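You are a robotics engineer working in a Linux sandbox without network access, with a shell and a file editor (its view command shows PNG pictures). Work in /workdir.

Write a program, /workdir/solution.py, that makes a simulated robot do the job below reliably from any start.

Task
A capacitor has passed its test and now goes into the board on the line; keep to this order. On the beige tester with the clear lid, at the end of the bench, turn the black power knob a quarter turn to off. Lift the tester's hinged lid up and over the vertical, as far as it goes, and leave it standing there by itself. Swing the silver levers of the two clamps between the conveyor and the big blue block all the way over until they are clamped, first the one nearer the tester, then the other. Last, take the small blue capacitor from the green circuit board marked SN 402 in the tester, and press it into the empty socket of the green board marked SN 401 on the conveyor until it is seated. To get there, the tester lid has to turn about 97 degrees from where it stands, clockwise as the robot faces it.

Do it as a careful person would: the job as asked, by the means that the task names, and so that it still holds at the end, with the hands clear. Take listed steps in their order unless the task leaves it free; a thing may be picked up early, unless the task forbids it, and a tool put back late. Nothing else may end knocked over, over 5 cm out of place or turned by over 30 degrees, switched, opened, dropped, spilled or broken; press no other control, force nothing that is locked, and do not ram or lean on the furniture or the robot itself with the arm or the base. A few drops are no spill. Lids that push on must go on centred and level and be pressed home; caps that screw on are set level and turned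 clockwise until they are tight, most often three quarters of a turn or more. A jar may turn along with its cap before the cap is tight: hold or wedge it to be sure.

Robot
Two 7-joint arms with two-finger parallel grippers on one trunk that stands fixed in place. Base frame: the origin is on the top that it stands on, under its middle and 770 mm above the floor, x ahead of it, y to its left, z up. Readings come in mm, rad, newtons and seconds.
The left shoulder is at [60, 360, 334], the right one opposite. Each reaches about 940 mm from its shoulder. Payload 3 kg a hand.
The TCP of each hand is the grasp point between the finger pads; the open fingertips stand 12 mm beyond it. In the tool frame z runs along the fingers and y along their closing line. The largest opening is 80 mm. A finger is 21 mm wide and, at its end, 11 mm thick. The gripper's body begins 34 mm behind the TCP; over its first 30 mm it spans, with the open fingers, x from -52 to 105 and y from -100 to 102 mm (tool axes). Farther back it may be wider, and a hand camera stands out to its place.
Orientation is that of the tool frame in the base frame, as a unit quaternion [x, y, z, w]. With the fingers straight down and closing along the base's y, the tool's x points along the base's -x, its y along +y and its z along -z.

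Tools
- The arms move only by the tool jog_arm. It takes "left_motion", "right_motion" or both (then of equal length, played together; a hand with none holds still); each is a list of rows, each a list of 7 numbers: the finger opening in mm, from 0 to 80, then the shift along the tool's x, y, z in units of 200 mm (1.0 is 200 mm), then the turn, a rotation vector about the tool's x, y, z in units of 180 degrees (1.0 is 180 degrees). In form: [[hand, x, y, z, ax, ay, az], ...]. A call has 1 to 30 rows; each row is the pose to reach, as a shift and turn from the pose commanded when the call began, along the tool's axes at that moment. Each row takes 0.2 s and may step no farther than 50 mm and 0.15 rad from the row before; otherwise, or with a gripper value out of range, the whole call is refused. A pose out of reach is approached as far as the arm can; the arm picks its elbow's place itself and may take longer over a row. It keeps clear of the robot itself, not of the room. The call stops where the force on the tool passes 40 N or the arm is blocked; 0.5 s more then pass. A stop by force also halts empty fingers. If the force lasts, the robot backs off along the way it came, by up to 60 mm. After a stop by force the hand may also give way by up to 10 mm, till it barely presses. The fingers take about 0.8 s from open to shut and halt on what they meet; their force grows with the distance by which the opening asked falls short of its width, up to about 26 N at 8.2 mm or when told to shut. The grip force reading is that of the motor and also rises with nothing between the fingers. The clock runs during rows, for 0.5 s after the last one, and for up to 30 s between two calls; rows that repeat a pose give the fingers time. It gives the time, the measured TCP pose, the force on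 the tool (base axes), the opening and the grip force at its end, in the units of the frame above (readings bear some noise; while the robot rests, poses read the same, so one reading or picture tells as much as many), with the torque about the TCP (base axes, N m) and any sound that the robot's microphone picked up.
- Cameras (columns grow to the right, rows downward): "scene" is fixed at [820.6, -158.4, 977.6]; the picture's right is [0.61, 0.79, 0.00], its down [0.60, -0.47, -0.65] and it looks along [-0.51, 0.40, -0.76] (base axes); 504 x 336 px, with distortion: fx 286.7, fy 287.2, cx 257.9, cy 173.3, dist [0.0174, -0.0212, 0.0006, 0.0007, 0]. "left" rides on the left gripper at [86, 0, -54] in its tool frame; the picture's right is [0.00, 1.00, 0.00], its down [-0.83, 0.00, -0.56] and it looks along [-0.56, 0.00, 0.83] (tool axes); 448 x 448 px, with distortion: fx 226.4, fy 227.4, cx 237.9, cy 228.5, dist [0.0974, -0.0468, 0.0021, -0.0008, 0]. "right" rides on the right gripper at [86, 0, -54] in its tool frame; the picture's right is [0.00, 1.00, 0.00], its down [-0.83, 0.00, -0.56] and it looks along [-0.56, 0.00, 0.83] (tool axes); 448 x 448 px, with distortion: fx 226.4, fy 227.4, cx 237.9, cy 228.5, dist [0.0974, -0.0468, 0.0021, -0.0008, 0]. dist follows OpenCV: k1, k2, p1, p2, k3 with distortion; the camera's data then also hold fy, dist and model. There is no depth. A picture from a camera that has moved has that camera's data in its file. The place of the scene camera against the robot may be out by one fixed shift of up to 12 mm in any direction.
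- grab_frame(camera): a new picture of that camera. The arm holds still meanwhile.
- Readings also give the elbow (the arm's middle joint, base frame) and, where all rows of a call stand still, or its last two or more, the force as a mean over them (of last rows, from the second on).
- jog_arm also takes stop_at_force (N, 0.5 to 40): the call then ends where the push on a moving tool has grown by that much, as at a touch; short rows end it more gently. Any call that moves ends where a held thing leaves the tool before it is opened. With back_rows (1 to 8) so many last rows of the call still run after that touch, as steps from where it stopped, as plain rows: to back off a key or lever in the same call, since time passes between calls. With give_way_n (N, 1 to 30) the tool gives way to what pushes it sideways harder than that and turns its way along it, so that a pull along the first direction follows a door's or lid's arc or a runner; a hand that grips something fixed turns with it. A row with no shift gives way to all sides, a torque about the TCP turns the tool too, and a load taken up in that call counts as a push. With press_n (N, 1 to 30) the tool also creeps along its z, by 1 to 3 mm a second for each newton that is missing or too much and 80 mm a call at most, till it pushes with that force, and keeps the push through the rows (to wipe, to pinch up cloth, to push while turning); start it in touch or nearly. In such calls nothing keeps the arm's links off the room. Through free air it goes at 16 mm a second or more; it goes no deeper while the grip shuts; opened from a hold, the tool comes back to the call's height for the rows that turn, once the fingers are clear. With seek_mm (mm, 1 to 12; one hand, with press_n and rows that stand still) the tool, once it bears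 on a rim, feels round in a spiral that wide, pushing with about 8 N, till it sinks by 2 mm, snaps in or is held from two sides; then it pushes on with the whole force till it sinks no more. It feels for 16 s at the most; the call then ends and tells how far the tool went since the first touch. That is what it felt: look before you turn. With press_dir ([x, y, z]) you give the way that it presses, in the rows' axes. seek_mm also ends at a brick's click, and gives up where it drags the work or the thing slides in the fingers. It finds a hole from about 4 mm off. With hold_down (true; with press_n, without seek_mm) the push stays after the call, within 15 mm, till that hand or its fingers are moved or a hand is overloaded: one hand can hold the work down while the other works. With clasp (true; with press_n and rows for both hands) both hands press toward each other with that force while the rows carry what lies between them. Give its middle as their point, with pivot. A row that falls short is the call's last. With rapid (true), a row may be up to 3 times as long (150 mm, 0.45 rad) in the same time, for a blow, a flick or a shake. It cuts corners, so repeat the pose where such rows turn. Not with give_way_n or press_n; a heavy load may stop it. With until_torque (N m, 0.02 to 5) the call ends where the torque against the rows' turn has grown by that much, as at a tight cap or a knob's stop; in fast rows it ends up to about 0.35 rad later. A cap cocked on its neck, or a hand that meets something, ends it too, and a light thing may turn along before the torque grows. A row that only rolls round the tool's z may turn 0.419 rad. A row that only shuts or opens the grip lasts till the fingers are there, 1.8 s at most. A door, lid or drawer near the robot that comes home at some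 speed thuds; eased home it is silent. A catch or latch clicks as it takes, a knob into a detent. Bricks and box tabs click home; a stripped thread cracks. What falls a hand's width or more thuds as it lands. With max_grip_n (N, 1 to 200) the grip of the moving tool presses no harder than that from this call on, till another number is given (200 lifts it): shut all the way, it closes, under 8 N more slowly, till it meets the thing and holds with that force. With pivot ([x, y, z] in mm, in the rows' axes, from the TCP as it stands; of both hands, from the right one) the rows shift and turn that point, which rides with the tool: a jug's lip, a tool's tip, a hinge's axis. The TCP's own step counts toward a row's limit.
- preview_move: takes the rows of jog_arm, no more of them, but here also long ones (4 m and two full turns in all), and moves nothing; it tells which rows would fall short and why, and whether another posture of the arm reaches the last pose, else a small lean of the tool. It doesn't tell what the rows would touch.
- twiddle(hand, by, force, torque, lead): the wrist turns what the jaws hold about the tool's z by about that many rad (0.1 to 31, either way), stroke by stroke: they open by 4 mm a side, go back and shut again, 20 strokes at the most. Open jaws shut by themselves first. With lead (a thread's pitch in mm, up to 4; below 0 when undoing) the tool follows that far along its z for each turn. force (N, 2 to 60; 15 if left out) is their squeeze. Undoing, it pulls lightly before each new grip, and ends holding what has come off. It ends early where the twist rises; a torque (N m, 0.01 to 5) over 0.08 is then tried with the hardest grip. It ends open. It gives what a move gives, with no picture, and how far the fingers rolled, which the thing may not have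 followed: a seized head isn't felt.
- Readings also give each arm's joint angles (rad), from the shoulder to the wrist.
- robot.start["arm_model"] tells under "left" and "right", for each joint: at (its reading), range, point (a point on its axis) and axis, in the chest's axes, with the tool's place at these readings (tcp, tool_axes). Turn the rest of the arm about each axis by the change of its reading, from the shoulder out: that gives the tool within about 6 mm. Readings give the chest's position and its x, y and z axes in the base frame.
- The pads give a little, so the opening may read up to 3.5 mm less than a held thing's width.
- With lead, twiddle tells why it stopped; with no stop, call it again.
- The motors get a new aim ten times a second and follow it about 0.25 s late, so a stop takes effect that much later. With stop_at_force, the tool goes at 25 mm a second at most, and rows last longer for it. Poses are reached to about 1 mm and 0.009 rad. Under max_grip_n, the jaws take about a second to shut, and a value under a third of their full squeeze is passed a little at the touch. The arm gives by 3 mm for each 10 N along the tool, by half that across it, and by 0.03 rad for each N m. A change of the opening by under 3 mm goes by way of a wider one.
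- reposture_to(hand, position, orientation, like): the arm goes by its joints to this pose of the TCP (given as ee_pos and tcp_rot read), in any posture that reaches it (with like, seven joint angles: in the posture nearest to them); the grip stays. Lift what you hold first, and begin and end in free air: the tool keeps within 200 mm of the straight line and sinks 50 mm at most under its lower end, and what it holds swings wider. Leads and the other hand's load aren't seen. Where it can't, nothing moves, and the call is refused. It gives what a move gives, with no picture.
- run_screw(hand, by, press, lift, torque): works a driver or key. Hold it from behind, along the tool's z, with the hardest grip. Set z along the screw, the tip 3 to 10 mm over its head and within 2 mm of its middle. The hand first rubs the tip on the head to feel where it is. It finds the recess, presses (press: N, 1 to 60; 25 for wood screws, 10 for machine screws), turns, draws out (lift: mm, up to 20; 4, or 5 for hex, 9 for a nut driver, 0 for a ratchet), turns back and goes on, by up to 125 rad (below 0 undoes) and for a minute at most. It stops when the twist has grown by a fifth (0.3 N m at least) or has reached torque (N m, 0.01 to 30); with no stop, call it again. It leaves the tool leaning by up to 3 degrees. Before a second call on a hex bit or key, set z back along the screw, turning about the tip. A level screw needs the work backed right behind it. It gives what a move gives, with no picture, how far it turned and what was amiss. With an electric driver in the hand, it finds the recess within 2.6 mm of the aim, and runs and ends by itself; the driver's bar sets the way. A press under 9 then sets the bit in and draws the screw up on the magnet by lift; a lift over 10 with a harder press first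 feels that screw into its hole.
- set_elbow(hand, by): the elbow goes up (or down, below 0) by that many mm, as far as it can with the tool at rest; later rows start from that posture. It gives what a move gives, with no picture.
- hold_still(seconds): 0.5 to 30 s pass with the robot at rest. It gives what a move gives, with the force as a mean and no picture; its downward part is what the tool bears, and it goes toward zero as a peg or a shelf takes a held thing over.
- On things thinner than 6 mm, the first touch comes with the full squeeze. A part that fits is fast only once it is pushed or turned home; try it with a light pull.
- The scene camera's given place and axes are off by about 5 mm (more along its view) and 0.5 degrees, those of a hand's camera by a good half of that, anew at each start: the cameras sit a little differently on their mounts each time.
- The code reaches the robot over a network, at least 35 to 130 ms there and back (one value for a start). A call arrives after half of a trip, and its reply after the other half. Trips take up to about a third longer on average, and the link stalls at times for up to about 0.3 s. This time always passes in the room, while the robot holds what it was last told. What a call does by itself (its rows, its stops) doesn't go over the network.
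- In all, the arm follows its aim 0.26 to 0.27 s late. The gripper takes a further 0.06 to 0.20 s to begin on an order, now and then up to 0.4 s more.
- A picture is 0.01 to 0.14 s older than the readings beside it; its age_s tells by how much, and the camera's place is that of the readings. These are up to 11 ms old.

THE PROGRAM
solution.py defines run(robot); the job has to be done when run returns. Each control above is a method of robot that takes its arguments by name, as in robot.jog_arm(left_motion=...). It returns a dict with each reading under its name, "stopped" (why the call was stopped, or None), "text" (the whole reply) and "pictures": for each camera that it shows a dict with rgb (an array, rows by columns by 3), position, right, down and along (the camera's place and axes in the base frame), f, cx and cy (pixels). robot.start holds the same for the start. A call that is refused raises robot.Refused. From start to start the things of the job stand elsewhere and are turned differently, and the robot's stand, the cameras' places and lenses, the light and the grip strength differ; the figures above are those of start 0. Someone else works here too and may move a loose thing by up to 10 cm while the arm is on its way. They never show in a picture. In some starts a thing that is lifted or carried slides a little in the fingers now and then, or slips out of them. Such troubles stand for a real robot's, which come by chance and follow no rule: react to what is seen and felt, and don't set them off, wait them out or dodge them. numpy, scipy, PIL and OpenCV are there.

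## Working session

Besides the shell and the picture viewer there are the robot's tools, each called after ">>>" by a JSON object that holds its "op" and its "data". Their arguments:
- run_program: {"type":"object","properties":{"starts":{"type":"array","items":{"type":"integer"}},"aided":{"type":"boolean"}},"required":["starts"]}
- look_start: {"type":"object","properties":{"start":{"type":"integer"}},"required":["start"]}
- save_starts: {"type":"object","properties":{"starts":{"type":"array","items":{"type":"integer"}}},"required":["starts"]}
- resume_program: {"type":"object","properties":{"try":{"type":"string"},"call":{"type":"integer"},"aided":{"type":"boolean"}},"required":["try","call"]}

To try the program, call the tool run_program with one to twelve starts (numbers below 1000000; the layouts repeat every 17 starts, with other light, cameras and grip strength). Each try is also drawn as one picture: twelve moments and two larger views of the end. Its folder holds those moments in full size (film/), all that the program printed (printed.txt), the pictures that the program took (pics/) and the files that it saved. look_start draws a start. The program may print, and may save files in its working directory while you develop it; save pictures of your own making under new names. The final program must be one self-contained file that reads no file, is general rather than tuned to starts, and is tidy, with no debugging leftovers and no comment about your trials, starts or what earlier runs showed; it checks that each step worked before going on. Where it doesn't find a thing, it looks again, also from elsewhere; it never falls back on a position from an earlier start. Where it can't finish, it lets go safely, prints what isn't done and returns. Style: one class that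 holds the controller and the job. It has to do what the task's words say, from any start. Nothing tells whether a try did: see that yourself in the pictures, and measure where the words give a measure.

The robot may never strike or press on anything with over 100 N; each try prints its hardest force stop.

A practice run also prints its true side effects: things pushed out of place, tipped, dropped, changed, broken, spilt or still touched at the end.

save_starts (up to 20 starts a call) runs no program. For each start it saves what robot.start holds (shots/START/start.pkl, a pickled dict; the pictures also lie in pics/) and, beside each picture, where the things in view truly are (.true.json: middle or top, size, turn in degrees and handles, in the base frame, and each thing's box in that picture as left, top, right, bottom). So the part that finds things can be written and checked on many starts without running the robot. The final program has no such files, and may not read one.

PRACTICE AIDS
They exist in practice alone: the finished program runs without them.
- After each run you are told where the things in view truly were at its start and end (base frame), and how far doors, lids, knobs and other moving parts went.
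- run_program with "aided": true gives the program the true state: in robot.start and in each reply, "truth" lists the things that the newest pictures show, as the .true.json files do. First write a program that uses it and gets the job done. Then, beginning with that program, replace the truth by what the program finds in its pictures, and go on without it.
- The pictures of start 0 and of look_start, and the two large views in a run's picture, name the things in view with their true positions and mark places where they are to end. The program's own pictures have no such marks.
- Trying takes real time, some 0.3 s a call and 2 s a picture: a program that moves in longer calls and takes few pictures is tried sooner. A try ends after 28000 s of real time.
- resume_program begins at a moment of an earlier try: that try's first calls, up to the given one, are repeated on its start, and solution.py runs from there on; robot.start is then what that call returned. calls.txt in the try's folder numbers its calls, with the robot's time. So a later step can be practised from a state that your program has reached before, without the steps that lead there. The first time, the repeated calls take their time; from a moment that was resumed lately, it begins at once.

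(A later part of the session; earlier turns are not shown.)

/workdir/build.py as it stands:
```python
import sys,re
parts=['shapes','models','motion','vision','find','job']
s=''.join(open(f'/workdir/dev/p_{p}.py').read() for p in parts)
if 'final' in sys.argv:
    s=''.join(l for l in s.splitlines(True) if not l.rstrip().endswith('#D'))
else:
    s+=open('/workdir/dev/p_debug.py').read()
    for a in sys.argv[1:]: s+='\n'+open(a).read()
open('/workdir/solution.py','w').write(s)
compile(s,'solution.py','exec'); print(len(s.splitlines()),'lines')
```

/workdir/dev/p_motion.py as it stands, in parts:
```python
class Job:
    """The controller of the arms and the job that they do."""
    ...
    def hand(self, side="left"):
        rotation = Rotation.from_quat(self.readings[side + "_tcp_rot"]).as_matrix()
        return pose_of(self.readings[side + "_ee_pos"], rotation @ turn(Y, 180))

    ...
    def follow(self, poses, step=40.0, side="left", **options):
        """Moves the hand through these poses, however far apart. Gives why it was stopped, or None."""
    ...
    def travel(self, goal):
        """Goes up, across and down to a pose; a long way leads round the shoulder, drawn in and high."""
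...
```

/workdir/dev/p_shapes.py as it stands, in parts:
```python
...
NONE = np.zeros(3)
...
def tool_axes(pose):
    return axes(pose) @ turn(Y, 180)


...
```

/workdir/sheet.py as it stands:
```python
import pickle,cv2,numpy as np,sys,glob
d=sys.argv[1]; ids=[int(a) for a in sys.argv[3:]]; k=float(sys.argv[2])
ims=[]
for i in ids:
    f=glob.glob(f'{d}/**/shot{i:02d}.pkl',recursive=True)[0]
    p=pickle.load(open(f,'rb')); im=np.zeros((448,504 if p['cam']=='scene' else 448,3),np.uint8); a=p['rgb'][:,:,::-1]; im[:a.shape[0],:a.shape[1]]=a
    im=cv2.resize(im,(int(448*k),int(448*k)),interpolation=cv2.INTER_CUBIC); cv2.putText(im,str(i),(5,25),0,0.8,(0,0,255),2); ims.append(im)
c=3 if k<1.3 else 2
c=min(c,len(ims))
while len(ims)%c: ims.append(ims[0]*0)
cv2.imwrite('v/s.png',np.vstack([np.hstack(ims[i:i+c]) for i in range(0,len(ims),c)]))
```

```bash
cd /workdir; cut -c1-260 runs/010_start0/log.txt | head -80
```

```text
  t=3.0 r 12 [ 401.4 -360.9  421.5   -0.     0.     0.1] e [ 1.4 -0.9  1.5 -0.   0.   0.1] F [-0.2, 0.6, 0.3] T [-0.03, -0.02, 0.03] g 79.7 0.1    
== switching the tester off
shot 0
tester 0.98 [ 41.86 796.61  63.22  -0.03   0.     0.  ]
  t=8.2 l 11 [113.  652.2 268.9  30.   -0.   -0. ] e [-1.3 -0.5 -1.1  0.1 -0.  -0. ] F [-0.2, -0.7, 0.2] T [-0.02, -0.03, 0.01] g 79.9 0.0    
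shot 1
  t=11.5 l 11 [ 47.1 671.4 233.8  -0.2 -14.9  11.9] e [ 1.8  1.5 -1.  -0.1  0.1 -0.1] F [-0.3, 0.5, -0.1] T [0.0, 0.03, -0.01] g 79.9 0.2    
shot 2
  t=15.2 l 15 [110.1 666.8 233.9 -45.   11.9   0.2] e [-0.6 -0.8  2.   0.  -0.1  0.2] F [0.1, -0.3, 0.0] T [0.0, -0.01, 0.01] g 79.9 0.1    
shot 3
  t=18.3 l 12 [ 42.1 764.1 192.1 -90.2  -0.2   0. ] e [ 0.3  0.3  0.5 -0.1 -0.2  0. ] F [-0.3, 0.6, 0.0] T [0.0, 0.01, 0.01] g 79.9 0.0    
shot 4
TESTER [ 44.23 799.17  60.78   0.25   0.     0.  ] [ 4.07 -0.36  4.16  0.07  0.05  0.38] 0.93
swing -90 -91.57 1.0
  t=21.3 l 5 [ 43.8 799.5 117.  -91.1   0.2  -0. ] e [-0.4  0.3  0.2  0.2  0.2 -0. ] F [-0.6, -0.4, 0.0] T [0.02, -0.02, 0.03] g 30.2 0.1    
  t=22.3 l 2 [ 43.7 799.4 116.9 -91.1   0.2  -0. ] e [-0.5  0.2  0.1  0.2  0.2 -0. ] F [-0.4, -0.3, 0.5] T [-0.01, -0.01, 0.0] g 30.2 0.1    
  t=23.2 l 2 [ 44.2 797.9 116.9 -91.1   0.2  -0. ] e [-0.  -1.3  0.1  0.2  0.2 -0. ] F [0.6, -0.3, -0.6] T [0.0, 0.0, -0.02] g 30.2 0.0    
  t=24.2 l 2 [ 44.2 799.9 117.1 -91.6  -0.3  -0.3] e [-0.   0.7  0.3 -0.3 -0.3 -0.3] F [-0.6, -0.1, -0.2] T [0.04, -0.01, -0.02] g 30.2 0.1    
  t=26.4 l 5 [ 44.9 799.3  80.4 -91.6   0.    0. ] e [ 0.7  0.1 -1.4 -0.3  0.   0. ] F [0.0, 0.1, -0.5] T [-0.02, 0.02, -0.02] g 30.2 0.1 {'stop_at_force': 8}   
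  t=27.6 l 1 [ 45.  799.2  80.5 -90.4   0.    0. ] e [ 0.1 -0.1  0.1  1.2  0.   0. ] F [-0.5, 0.0, 0.7] T [-0.22, -0.06, 0.43] g 8.9 25.8    
  t=32.3 l 21 [ 45.6 800.   80.7   1.6  -0.1   0.1] e [ 0.6  0.8  0.2 -1.6 -0.1  0.1] F [5.4, 3.1, -1.1] T [-0.17, -0.05, -0.45] g 12.1 25.7    
  t=33.9 l 1 [ 45.5 800.1  80.6   1.5  -0.2  -0. ] e [-0.1  0.1 -0.1 -0.1 -0.1 -0.1] F [-0.4, 0.1, 0.2] T [-0.01, 0.0, 0.03] g 30.3 0.0    
  t=35.3 l 4 [ 42.4 798.6 142.2   2.5  -0.2  -0. ] e [-2.9 -1.5  1.6  1.   0.  -0. ] F [0.4, -0.3, 0.6] T [-0.01, -0.03, -0.01] g 30.3 0.0    
  t=36.7 l 4 [ 81.5 799.8 177.8  -0.    0.1  -0.1] e [ 1.7  0.5 -1.8 -0.3  0.1 -0.1] F [0.0, -0.1, 0.6] T [0.04, 0.0, 0.01] g 79.5 0.0    
shot 5
swing -5 -4.31 1.0
  t=38.8 l 5 [ 43.1 798.8 117.8  -3.7  -0.2   0.2] e [-1.1 -0.4  1.   0.4 -0.2  0.2] F [0.4, 1.0, 0.0] T [0.02, 0.0, -0.01] g 30.1 0.0    
  t=39.8 l 2 [ 45.  799.1 116.8  -4.2   0.1  -0.2] e [ 0.8 -0.1  0.  -0.2  0.1 -0.2] F [0.0, 0.4, -0.2] T [-0.04, 0.01, 0.0] g 30.1 0.0    
  t=40.8 l 2 [ 44.9 799.1 116.9  -4.2   0.1  -0.2] e [ 0.7 -0.1  0.1 -0.2  0.1 -0.2] F [0.3, 0.8, 0.6] T [0.0, 0.0, 0.0] g 30.1 0.0    
  t=41.7 l 2 [ 43.9 799.4 116.8  -4.2  -0.2   0.2] e [-0.3  0.2  0.  -0.2 -0.2  0.2] F [0.2, 0.6, -0.2] T [0.02, 0.01, -0.02] g 30.1 0.0    
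  t=43.9 l 5 [ 43.9 799.4  80.5  -3.7  -0.2   0.2] e [-0.3  0.2 -1.3  0.4 -0.2  0.2] F [0.6, 0.4, -0.1] T [-0.01, 0.02, 0.0] g 30.1 0.0 {'stop_at_force': 8}   
  t=45.1 l 1 [ 44.  800.3  80.5  -3.8  -0.    0. ] e [ 0.1  0.9  0.  -0.1  0.2 -0.2] F [0.2, 1.9, -0.8] T [-0.03, -0.45, -0.07] g 9.0 26.4    
  t=46.6 l 5 [ 44.2 800.2  80.5   2.1   0.1   0. ] e [ 0.2 -0.1  0.  -1.2  0.1  0. ] F [-1.3, 2.6, -0.2] T [0.12, 0.48, -0.54] g 9.7 26.4   click 
  t=47.8 l 1 [ 44.2 799.7  81.1   3.1   0.1   0. ] e [ 0.  -0.5  0.6  1.  -0.   0. ] F [0.4, -1.2, -0.7] T [0.01, -0.02, -0.01] g 29.7 0.1    
  t=49.2 l 4 [ 43.5 799.3 141.4   3.2   0.1   0.1] e [-0.8 -0.4  0.3  0.1 -0.   0.1] F [0.6, -0.1, -0.1] T [-0.01, 0.03, 0.01] g 29.7 0.0    
  t=51.1 l 7 [ 78.2 787.4 180.5 -19.9   0.1  -0. ] e [ 0.5  0.3  0.9 -0.2  0.1 -0. ] F [-0.3, -0.3, -0.1] T [0.02, 0.02, -0.03] g 79.9 0.0    
shot 6
swing 0 -1.21 1.0
== opening the lid
swing 0 0.04 0.99
  t=56.8 l 18 [149.7 699.9 172.4  90.5  -0.2  -0. ] e [-0.   0.3 -1.5  0.2 -0.2 -0. ] F [-1.0, -0.3, 0.8] T [0.01, -0.02, -0.02] g 29.8 0.0    
  t=57.7 l 2 [149.7 700.  174.8  90.4  -0.2  -0. ] e [-0.   0.4  0.9  0.2 -0.2 -0. ] F [0.7, 0.4, 0.1] T [-0.01, -0.01, 0.0] g 29.8 0.0    
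  t=58.7 l 2 [150.5 699.2 173.6  90.2   0.2  -0.1] e [ 0.8 -0.4 -0.3 -0.1  0.2 -0.1] F [0.2, -0.4, -0.2] T [0.01, 0.0, 0.02] g 29.8 0.0    
  t=59.7 l 2 [150.  699.8 173.6  90.2   0.2  -0.1] e [ 0.3  0.2 -0.3 -0.1  0.2 -0.1] F [-0.6, 0.4, 0.0] T [-0.01, 0.02, 0.0] g 29.8 0.0    
  t=61.8 l 5 [150.6 698.6 140.1  90.2  -0.    0.3] e [ 0.9 -1.   1.2 -0.1 -0.   0.3] F [-0.2, 1.5, 0.0] T [0.0, 0.03, -0.02] g 29.8 0.1 {'stop_at_force': 8}   
  t=63.0 l 1 [149.8 698.7 140.   90.2  -0.    0.3] e [-0.8  0.1 -0.1  0.   0.   0. ] F [-2.8, 1.1, -0.3] T [0.14, -0.16, -0.13] g 9.6 25.9    
  t=68.0 l 22 [289.1 698.9 226.5  90.1   0.4  29.6] e [-1.4 -1.4  2.8 -0.2  0.4  0.3] F [-2.5, -11.4, 14.4] T [-0.29, 0.25, -0.08] g 9.8 26.1    
  t=70.5 l 10 [363.  699.2 206.1  90.1   0.4  41.1] e [ 3.5 -1.4  0.8 -0.2  0.4 -0.3] F [2.9, -12.2, 7.6] T [-0.4, 0.12, -0.17] g 9.9 26.2    
  t=71.5 l 13 [364.8 699.2 205.2  89.9   0.5  41.4] e [-23.   -1.5  19.7  -0.3   0.5  -5.8] F [1.0, -1.6, 1.8] T [0.02, -0.05, -0.11] g 9.9 26.2 {'stop_at_force': 6} stopped in row 2 (left hand): the force on the tool changed by as much as was asked; the comma
  t=72.5 l 1 [364.9 699.2 205.1  89.9   0.2  41.7] e [ 0.1  0.  -0.1 -0.  -0.3  0.3] F [-0.4, 0.3, 0.2] T [0.02, 0.01, -0.04] g 25.5 0.1    
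  t=74.1 l 5 [405.4 700.1 249.6  89.9   0.2  41.7] e [ 0.6  0.8 -0.3  0.   0.   0. ] F [-0.2, 0.0, -1.0] T [0.01, 0.01, -0.03] g 25.5 0.0    
shot 7
swing 94 93.91 1.0
  t=76.0 l 4 [386.4 699.8 228.7  90.5   0.1  42.5] e [-1.  -0.9 -0.   0.3  0.1  0.3] F [-0.1, 0.7, 0.5] T [0.01, -0.01, 0.0] g 29.7 0.0    
  t=76.9 l 2 [388.  701.2 228.9  90.5  -0.   41.7] e [ 0.6  0.5  0.2  0.3 -0.  -0.5] F [-0.4, 0.1, -0.4] T [-0.01, -0.02, -0.01] g 29.7 0.2    
  t=77.9 l 2 [386.6 701.1 228.7  90.    0.1  42.4] e [-0.8  0.4 -0.  -0.3  0.1  0.1] F [0.0, -0.3, 1.0] T [0.01, 0.0, -0.01] g 29.7 0.0    
  t=78.9 l 2 [387.5 700.3 228.8  90.    0.1  42.4] e [ 0.1 -0.4  0.1 -0.2  0.1  0.1] F [0.5, 0.5, -0.2] T [0.01, -0.02, -0.02] g 29.7 0.0    
  t=81.0 l 5 [363.7 700.  202.6  90.5  -0.2  42.3] e [-0.1 -0.6 -0.2  0.3 -0.2  0. ] F [0.2, 0.2, 0.3] T [0.0, -0.02, 0.04] g 29.7 0.1 {'stop_at_force': 8}   
  t=82.2 l 1 [363.8 700.  202.7  90.    0.3  42.2] e [ 0.1  0.   0.1 -0.5  0.5 -0.1] F [0.6, 0.6, 1.0] T [-0.21, 0.03, -0.24] g 9.8 25.6    
  t=84.5 l 13 [377.4 699.9 194.1  90.3   0.7  45.6] e [-10.4  -0.8   8.6   0.1   0.7  -1.7] F [0.1, -0.1, -0.2] T [-0.27, 0.1, -0.06] g 9.8 26.0 {'stop_at_force': 6} stopped in row 9 (left hand): the force on the tool changed by as much as was asked; the comma
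  t=85.5 l 1 [376.9 700.5 193.9  90.9  -0.3  45.3] e [-0.5  0.6 -0.2  0.5 -1.  -0.3] F [-0.1, 0.7, 0.8] T [0.0, -0.02, 0.02] g 25.8 0.0    
  t=86.9 l 4 [420.8 701.9 236.4  90.9  -0.3  45.3] e [1.2 1.  0.3 0.  0.  0. ] F [-0.8, 0.9, -0.2] T [0.0, -0.01, -0.01] g 25.8 0.0    
shot 8
swing 22 21.98 1.0
  t=89.8 l 9 [187.2 701.  225.6  90.   -0.2   9.7] e [-3.9  1.2  6.  -0.3 -0.2 -0.2] F [-8.7, -6.5, 17.7] T [-0.04, -0.21, -0.16] g 27.7 0.1    
  t=90.7 l 2 [189.5 701.  224.1  90.1  -0.3   9.5] e [-1.6  1.2  4.5 -0.1 -0.3 -0.4] F [-19.2, -7.5, 28.5] T [-0.11, -0.35, -0.16] g 24.9 0.2    
  t=91.7 l 2 [189.3 701.3 226.   90.2  -0.6   9.2] e [-1.8  1.5  6.4 -0.1 -0.6 -0.7] F [-3.4, -2.8, 9.8] T [-0.02, -0.11, -0.1] g 23.7 0.1  stopped in row 2 (left hand): the force on the tool passed its limit at 45 N (the readings are from after the stop); the
  t=92.7 l 2 [189.  701.5 225.6  90.4  -0.4   9.5] e [-2.1  1.7  6.   0.1 -0.4 -0.4] F [-13.2, -1.2, 21.1] T [0.03, -0.29, -0.1] g 26.3 0.2    
```

```bash
cd /workdir; python3 sheet.py runs/010_start0 1 5 7 8; cat > dev/e8.py <<'E'
def run(robot):
    j = Job(robot)
    j.follow([np.r_[400,-360,420,NONE]], side="right")
    j.travel(np.array([574,74,220.,0,0,0]))
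    def raw(*D):
        R = tool_axes(np.zeros(6))
        r = robot.jog_arm(left_motion=[[80., *(R.T @ np.array(d[:3], float) / 200).tolist(), *(R.T @ np.array(list(d[3:]) or [0,0,0.]) / 180).tolist()] for d in D]); j.readings.update(r)
        tot[:] += np.r_[D[-1], NONE][:6]
        j.note(tot, (j.hand() - h0), np.degrees(np.array(r['left_joint angles']) - q0))
    tot = np.zeros(6); h0 = j.hand(); q0 = np.array(j.readings['left_joint angles']); j.note(h0, q0)
    j.note('still'); raw((0,0,0)); raw((0,0,0))
    j.note('updown')
    for k in range(4): raw((0,0,15),(0,0,15),(0,0,7),(0,0,0),(0,0,0))
    j.note('x')
    for d in [.4]*7+[-.4]*7: raw((d,0,0),(d,0,0))
    j.note('y')
    for d in [.4]*7+[-.4]*7: raw((0,d,0),(0,d,0))
    j.note('z')
    for d in [-1]*7: raw((0,0,d),(0,0,d))
    j.note('diag with steps')
    for dx,dy in [(0,0),(0,0),(.4,0),(.4,0),(.4,0),(0,.4),(0,.4),(0,.4),(-.4,-.4),(-.4,-.4)]: raw((6,6,12,0,0,3),(6,6,12,0,0,3),(3,3,6,0,0,1.5),(dx,dy,0),(dx,dy,0))
    j.note('vertical with steps')
    for dx,dy in [(0,0),(0,0),(.4,0),(.4,0),(.4,0),(0,.4),(0,.4),(0,.4),(-.4,-.4),(-.4,-.4)]: raw((0,0,12),(0,0,12),(dx,dy,6),(dx,dy,0),(dx,dy,0))
E
python3 build.py dev/e8.py
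```

```text
734 lines
```

View /workdir/v/s.png

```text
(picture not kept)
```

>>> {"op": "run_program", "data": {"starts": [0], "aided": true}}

```text
start 0: the program ran to its end; ended at 84 s after 64 calls; force stops 0; side effects: none; picture: runs/011_start0/film.png
truly, at the start (base frame, mm): tester power switch middle [45.0, 800.0, 70.0], turned to 90.0 degrees (shut 0.0, open 90.0); tester lid middle [200.0, 710.0, 94.0], turned to -0.0 degrees (shut 0.0, open 100.0); left swing clamp middle [664.0, 151.0, 199.0], turned to 0.0 degrees (shut 0.0, open 58.0); right swing clamp middle [664.0, 23.0, 198.0], turned to 0.0 degrees (shut 0.0, open 58.0); blue capacitor middle [60.0, 710.0, 73.0], turned -90.0 degrees; board SN 401 socket top [574.0, 74.0, 157.0], turned -90.0 degrees; circuit board middle [574.0, 74.0, 159.0], turned -90.0 degrees; board carrier middle [574.0, 74.0, 156.0], turned -90.0 degrees; circuit board middle [60.0, 710.0, 64.0], turned -90.0 degrees; test button middle [48.0, 615.0, 65.0], slid to -0.0 (shut 0.0, open 3.0)
truly, at the end (base frame, mm): tester power switch middle [45.0, 800.0, 70.0], turned to 90.0 degrees (shut 0.0, open 90.0); tester lid middle [200.0, 710.0, 94.0], turned to -0.0 degrees (shut 0.0, open 100.0); left swing clamp middle [664.0, 151.0, 199.0], turned to 0.0 degrees (shut 0.0, open 58.0); right swing clamp middle [664.0, 23.0, 198.0], turned to 0.0 degrees (shut 0.0, open 58.0); blue capacitor middle [60.0, 710.0, 73.0], turned -90.0 degrees; board SN 401 socket top [574.0, 74.0, 157.0], turned -90.0 degrees; circuit board middle [574.0, 74.0, 159.0], turned -90.0 degrees; board carrier middle [574.0, 74.0, 156.0], turned -90.0 degrees; board carrier middle [574.0, -426.0, 156.0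], turned -90.0 degrees; small pin header middle [675.0, -358.0, 165.0], turned -115.0 degrees; small pin header middle [678.0, -382.0, 165.0], turned -68.0 degrees; small pin header middle [675.0, -430.0, 165.0], turned -74.0 degrees; small pin header middle [681.0, -406.0, 165.0], turned -71.0 degrees; lamp switch middle [330.0, -495.0, 65.0], turned to 0.0 degrees (shut 0.0, open 90.0); small pin header middle [704.0, -362.0, 165.0], turned -77.0 degrees; small pin header middle [701.0, -410.0, 165.0], turned -83.0 degrees
truly, parts that move: tester power switch turns from 0 (shut) to 90 (open) degrees: 90 at the start, 90 to 90 on the way, 90 at the end; tester lid turns from 0 (shut) to 100 (open) degrees: -0 at the start, -0 to -0 on the way, -0 at the end; left swing clamp turns from 0 (shut) to 58 (open) degrees: 0 at the start, 0 to 0 on the way, 0 at the end; right swing clamp turns from 0 (shut) to 58 (open) degrees: 0 at the start, 0 to 0 on the way, 0 at the end; test button slides from 0 (shut) to 3 (open) mm: -0 at the start, -0 to -0 on the way, -0 at the end; lamp switch turns from 0 (shut) to 90 (open) degrees: 0 at the start, 0 to 0 on the way, 0 at the end; main switch turns from 0 (shut) to 90 (open) degrees: 90 at the start, 90 to 90 on the way, 90 at the end
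```

```bash
cd /workdir; cut -c1-200 runs/011_start0/log.txt | sed 's/  */ /g'
```

```text
 t=3.0 r 12 [ 401.7 -361.6 421.2 -0. 0. 0.1] e [ 1.7 -1.6 1.2 -0. 0. 0.1] F [-0.2, 0.5, 0.4] T [-0.02, -0.02, 0.03] g 79.7 0.1 
 t=8.2 l 22 [407.5 202.5 462.1 0. 0.1 0.1] e [-1.7 1.5 0.5 0. 0.1 0.1] F [0.7, -0.3, 0.7] T [-0.02, -0.03, 0.01] g 79.9 0.1 
 t=11.5 l 14 [574.3 73.5 218.1 0. 0. 0. ] e [ 0.3 -0.5 -1.9 0. 0. 0. ] F [0.1, 0.3, 0.3] T [0.0, 0.03, -0.03] g 79.9 0.0 
[574.3 73.5 218.1 0. 0. 0. ] [-1.43 -0.94 1.71 1.97 1.01 1.23 -0.12]
still
[0. 0. 0. 0. 0. 0.] [-0.1 -0.1 0.1 0. 0. 0. ] [ 0. 0. 0. 0. -0.11 0. 0. ]
[0. 0. 0. 0. 0. 0.] [ 0. -0.1 0.1 0. 0. 0. ] [ 0. 0. 0. 0. -0.11 0. 0. ]
updown
[0. 0. 0. 0. 0. 0.] [ 1.8 -1.1 1.5 0. 0. 0. ] [-0.29 -0.8 -0.34 -0.63 0.4 0.8 -0.23]
[0. 0. 0. 0. 0. 0.] [ 1.3 -1.5 1.6 0. 0. 0. ] [-0.23 -0.46 -0.23 -0.52 0.23 0.57 0. ]
[0. 0. 0. 0. 0. 0.] [ 2.3 -1.2 2.5 0. 0. 0. ] [-0.4 -0.17 -0.11 -0.69 -0.11 0.52 0.11]
[0. 0. 0. 0. 0. 0.] [ 2.2 -1.1 2.4 0. 0. 0. ] [-0.4 0. 0. -0.63 -0.29 0.29 0.17]
x
[0.4 0. 0. 0. 0. 0. ] [ 3.1 -1.9 2.3 0. 0. 0. ] [-0.63 0. 0.06 -0.8 -0.29 0.29 0.17]
[0.8 0. 0. 0. 0. 0. ] [ 3.1 -1.9 2.4 0. 0. 0. ] [-0.63 0. 0.06 -0.8 -0.29 0.29 0.17]
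[1.2 0. 0. 0. 0. 0. ] [ 3.1 -1.9 2.4 0. 0. 0. ] [-0.63 0. 0.06 -0.8 -0.29 0.29 0.17]
[1.6 0. 0. 0. 0. 0. ] [ 3.5 -1.1 2.5 0. 0. 0. ] [-0.69 0. 0.17 -0.92 -0.29 0.29 0.11]
[2. 0. 0. 0. 0. 0.] [ 3.5 -1.1 2.5 0. 0. 0. ] [-0.69 0. 0.17 -0.92 -0.29 0.29 0.11]
[2.4 0. 0. 0. 0. 0. ] [ 4.4 -1.8 2.2 0. 0. 0. ] [-0.92 -0.06 0.29 -1.09 -0.29 0.4 0.17]
[2.8 0. 0. 0. 0. 0. ] [ 4.4 -1.8 2.3 0. 0. 0. ] [-0.8 -0.06 0.29 -1.09 -0.29 0.4 0.17]
[2.4 0. 0. 0. 0. 0. ] [ 4.4 -1.9 2.3 0. 0. 0. ] [-0.8 -0.06 0.29 -1.09 -0.29 0.4 0.17]
[2. 0. 0. 0. 0. 0.] [ 3.6 -1.2 2.3 0. 0. 0. ] [-0.69 0. 0.17 -0.92 -0.29 0.29 0.17]
[1.6 0. 0. 0. 0. 0. ] [ 3.6 -1.2 2.3 0. 0. 0. ] [-0.69 0. 0.17 -0.92 -0.29 0.29 0.17]
[1.2 0. 0. 0. 0. 0. ] [ 3.6 -1.1 2.3 0. 0. 0. ] [-0.69 0. 0.17 -0.92 -0.29 0.29 0.17]
[0.8 0. 0. 0. 0. 0. ] [ 3.6 -1.2 2.3 0. 0. 0. ] [-0.69 0. 0.17 -0.92 -0.29 0.29 0.17]
[0.4 0. 0. 0. 0. 0. ] [ 2.2 -1.3 2.4 0. 0. 0. ] [-0.4 0.11 0.06 -0.63 -0.29 0.29 0.17]
[0. 0. 0. 0. 0. 0.] [ 2.2 -1.3 2.4 0. 0. 0. ] [-0.4 0. 0.06 -0.63 -0.29 0.29 0.17]
y
[0. 0.4 0. 0. 0. 0. ] [ 2.2 -1.3 2.4 0. 0. 0. ] [-0.4 0. 0.06 -0.63 -0.29 0.29 0.17]
[0. 0.8 0. 0. 0. 0. ] [ 1.5 -0.6 2.5 0. 0. 0. ] [-0.23 0.11 0. -0.4 -0.29 0.17 0.11]
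[0. 1.2 0. 0. 0. 0. ] [ 1.5 -0.6 2.4 0. 0. 0. ] [-0.23 0.11 0. -0.4 -0.29 0.17 0.11]
[0. 1.6 0. 0. 0. 0. ] [2. 0.1 2.3 0. 0. 0. ] [-0.4 0.11 0. -0.4 -0.29 0.17 0. ]
[0. 2. 0. 0. 0. 0.] [1.3 0.8 2.3 0. 0. 0. ] [-0.23 0.23 -0.11 -0.23 -0.29 0.11 0. ]
[0. 2.4 0. 0. 0. 0. ] [1.8 1.4 2.4 0. 0. 0. ] [-0.29 0.23 -0.11 -0.23 -0.4 0.11 -0.11]
[0. 2.8 0. 0. 0. 0. ] [1.8 1.5 2.4 0. 0. 0. ] [-0.29 0.23 -0.11 -0.23 -0.4 0.11 -0.11]
[0. 2.4 0. 0. 0. 0. ] [1.8 1.5 2.4 0. 0. 0. ] [-0.29 0.23 -0.11 -0.23 -0.4 0.11 -0.11]
[0. 2. 0. 0. 0. 0.] [1.9 0. 2.4 0. 0. 0. ] [-0.4 0.11 0. -0.4 -0.29 0.17 0. ]
[0. 1.6 0. 0. 0. 0. ] [ 1.9 -0.1 2.5 0. 0. 0. ] [-0.4 0.11 0. -0.4 -0.29 0.17 0. ]
[0. 1.2 0. 0. 0. 0. ] [ 1.9 -0.1 2.5 0. 0. 0. ] [-0.4 0.11 0. -0.4 -0.29 0.17 0. ]
[0. 0.8 0. 0. 0. 0. ] [ 1.5 -0.6 2.1 0. 0. 0. ] [-0.23 0.11 0. -0.4 -0.29 0.17 0.11]
[0. 0.4 0. 0. 0. 0. ] [ 1.5 -0.7 2.1 0. 0. 0. ] [-0.23 0.11 0. -0.4 -0.29 0.17 0.11]
[0. 0. 0. 0. 0. 0.] [ 1.8 -2.1 2.2 0. 0. 0. ] [-0.29 0.11 0.06 -0.63 -0.29 0.17 0.29]
z
[ 0. 0. -1. 0. 0. 0.] [ 2.2 -1.5 1. 0. 0. 0. ] [-0.4 0.11 0.17 -0.63 -0.29 0.11 0.17]
[ 0. 0. -2. 0. 0. 0.] [ 1.3 -0.8 1.2 0. 0. 0. ] [-0.29 0.11 0.06 -0.34 -0.29 0.11 0.11]
[ 0. 0. -3. 0. 0. 0.] [ 1.1 -1.3 -0.2 0. 0. 0. ] [-0.29 0. 0.29 -0.34 -0.17 -0.11 0.11]
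[ 0. 0. -4. 0. 0. 0.] [ 1.9 -1.6 -1.2 0. 0. 0. ] [-0.52 0. 0.46 -0.52 -0.11 -0.11 0.11]
[ 0. 0. -5. 0. 0. 0.] [ 1.8 -1.4 -2.5 0. 0. 0. ] [-0.52 -0.06 0.57 -0.34 0. -0.29 0. ]
[ 0. 0. -6. 0. 0. 0.] [ 1.8 -1.2 -3.7 0. 0. 0. ] [-0.52 -0.06 0.69 -0.34 0.11 -0.4 0. ]
[ 0. 0. -7. 0. 0. 0.] [ 1.7 -1.3 -3.6 0. 0. 0. ] [-0.52 -0.06 0.69 -0.34 0.11 -0.4 0. ]
diag with steps
[ 0. 0. -7. 0. 0. 0.] [ 2.2 -1.4 -4.3 0. 0. 0. ] [-0.63 -0.8 0.46 -0.52 0.69 0.11 -0.23]
[ 0. 0. -7. 0. 0. 0.] [ 1.8 -1.1 -4.2 -0.11 0. 0. ] [-0.52 -0.46 0.46 -0.34 0.52 -0.11 -0.29]
[ 0.4 0. -7. 0. 0. 0. ] [ 2.5 -1.5 -4.4 0. 0. 0. ] [-0.69 -0.4 0.69 -0.52 0.29 -0.23 -0.11]
[ 0.8 0. -7. 0. 0. 0. ] [ 2.5 -0.3 -4.6 -0.11 0.11 -0. ] [-0.8 -0.17 0.8 -0.4 0.23 -0.4 -0.23]
[ 1.2 0. -7. 0. 0. 0. ] [ 2.7 -0.5 -4.4 0. 0. 0. ] [-0.69 -0.86 0.4 -0.52 0.8 0.17 -0.4 ]
[ 1.2 0.4 -7. 0. 0. 0. ] [ 2.4 -0.5 -4.6 0.11 0.11 -0.11] [-0.69 -0.69 0.46 -0.4 0.63 0. -0.29]
[ 1.2 0.8 -7. 0. 0. 0. ] [ 3.2 -0.9 -4.5 0.11 0. -0.11] [-0.8 -0.46 0.69 -0.63 0.52 -0.11 -0.11]
[ 1.2 1.2 -7. 0. 0. 0. ] [ 2.5 -0.2 -4.9 -0.11 0.11 -0. ] [-0.8 -0.29 0.8 -0.4 0.29 -0.29 -0.23]
[ 0.8 0.8 -7. 0. 0. 0. ] [ 1.4 -0.9 -4.2 0. 0.11 0. ] [-0.63 -0.06 0.8 -0.34 0.11 -0.4 -0.11]
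[ 0.4 0.4 -7. 0. 0. 0. ] [ 1.6 -1.6 -5.4 -0.23 0.11 -0. ] [-0.63 -0.86 0.46 -0.4 0.8 0.11 -0.52]
vertical with steps
[ 0.4 0.4 -7. 0. 0. 0. ] [ 1.4 -1.5 -4.4 -0.11 0.11 -0. ] [-0.52 -0.57 0.46 -0.34 0.63 0.11 -0.4 ]
[ 0.4 0.4 -7. 0. 0. 0. ] [ 2.2 -0.3 -5. -0.11 0.11 -0. ] [-0.69 -0.46 0.57 -0.34 0.52 -0.11 -0.4 ]
[ 0.8 0.4 -7. 0. 0. 0. ] [ 2.5 -0.8 -4.4 -0.11 0.11 -0. ] [-0.8 -0.29 0.8 -0.52 0.29 -0.23 -0.23]
[ 1.2 0.4 -7. 0. 0. 0. ] [ 3. -1.9 -4. -0.23 0.11 -0. ] [-0.92 -0.06 0.86 -0.69 0.11 -0.23 -0.11]
[ 1.6 0.4 -7. 0. 0. 0. ] [ 1.3 -1.3 -5.5 -0.11 0.11 -0. ] [-0.52 -0.86 0.46 -0.34 0.8 0.11 -0.52]
[ 1.6 0.8 -7. 0. 0. 0. ] [ 2.9 -0.9 -5.1 -0.23 0.11 -0.11] [-0.8 -0.69 0.69 -0.52 0.63 0. -0.4 ]
[ 1.6 1.2 -7. 0. 0. 0. ] [ 3.2 -0.9 -5. -0.11 0.11 -0. ] [-0.92 -0.46 0.8 -0.63 0.52 -0.11 -0.4 ]
[ 1.6 1.6 -7. 0. 0. 0. ] [ 2.5 0.2 -4.5 -0.11 0.11 -0. ] [-0.8 -0.29 0.69 -0.34 0.29 -0.29 -0.4 ]
[ 1.2 1.2 -7. 0. 0. 0. ] [ 2.8 0.3 -6.1 -0.11 0.11 -0. ] [-1.03 -0.17 0.97 -0.4 0.23 -0.52 -0.4 ]
[ 0.8 0.8 -7. 0. 0. 0. ] [ 2.5 0. -5.3 -0.23 0.11 -0. ] [-0.8 -0.69 0.57 -0.4 0.69 0. -0.63]
```

```bash
cd /workdir; grep -h "stopped in" runs/010_start0/calls.txt | cut -c1-600 | head -3; head -c 900 runs/010_start0/calls.txt; ls runs/010_start0
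```

```text
1 3.0 s jog_arm
2 8.2 s jog_arm
3 8.3 s grab_frame
4 11.5 s jog_arm
5 11.5 s grab_frame
6 15.2 s jog_arm
7 15.2 s grab_frame
8 18.3 s jog_arm
9 18.4 s grab_frame
10 21.3 s jog_arm
11 22.3 s jog_arm
12 23.2 s jog_arm
13 24.2 s jog_arm
14 26.4 s jog_arm
15 27.6 s jog_arm
16 32.3 s jog_arm
17 33.9 s jog_arm
18 35.3 s jog_arm
19 36.7 s jog_arm
20 36.7 s grab_frame
21 38.8 s jog_arm
22 39.8 s jog_arm
23 40.8 s jog_arm
24 41.7 s jog_arm
25 43.9 s jog_arm
26 45.1 s jog_arm
27 46.6 s jog_arm
28 47.8 s jog_arm
29 49.2 s jog_arm
30 51.1 s jog_arm
31 51.2 s grab_frame
32 56.8 s jog_arm
33 57.7 s jog_arm
34 58.7 s jog_arm
35 59.7 s jog_arm
36 61.8 s jog_arm
37 63.0 s jog_arm
38 68.0 s jog_arm
39 70.5 s jog_arm
40 71.5 s jog_arm
41 72.5 s jog_arm
42 74.1 s jog_arm
43 74.1 s grab_frame
44 76.0 s jog_arm
45 76.9 s jog_arm
46 77.9 s jog_arm
47 78.9 s jog_arm
48 81.0 s jog_arm
49 82.2 s jog_arm
50 84.5 scalls.txt
film
film.png
log.txt
pics
printed.txt
shot00.pkl
shot01.pkl
shot02.pkl
shot03.pkl
shot04.pkl
shot05.pkl
shot06.pkl
shot07.pkl
shot08.pkl
solution.py
```

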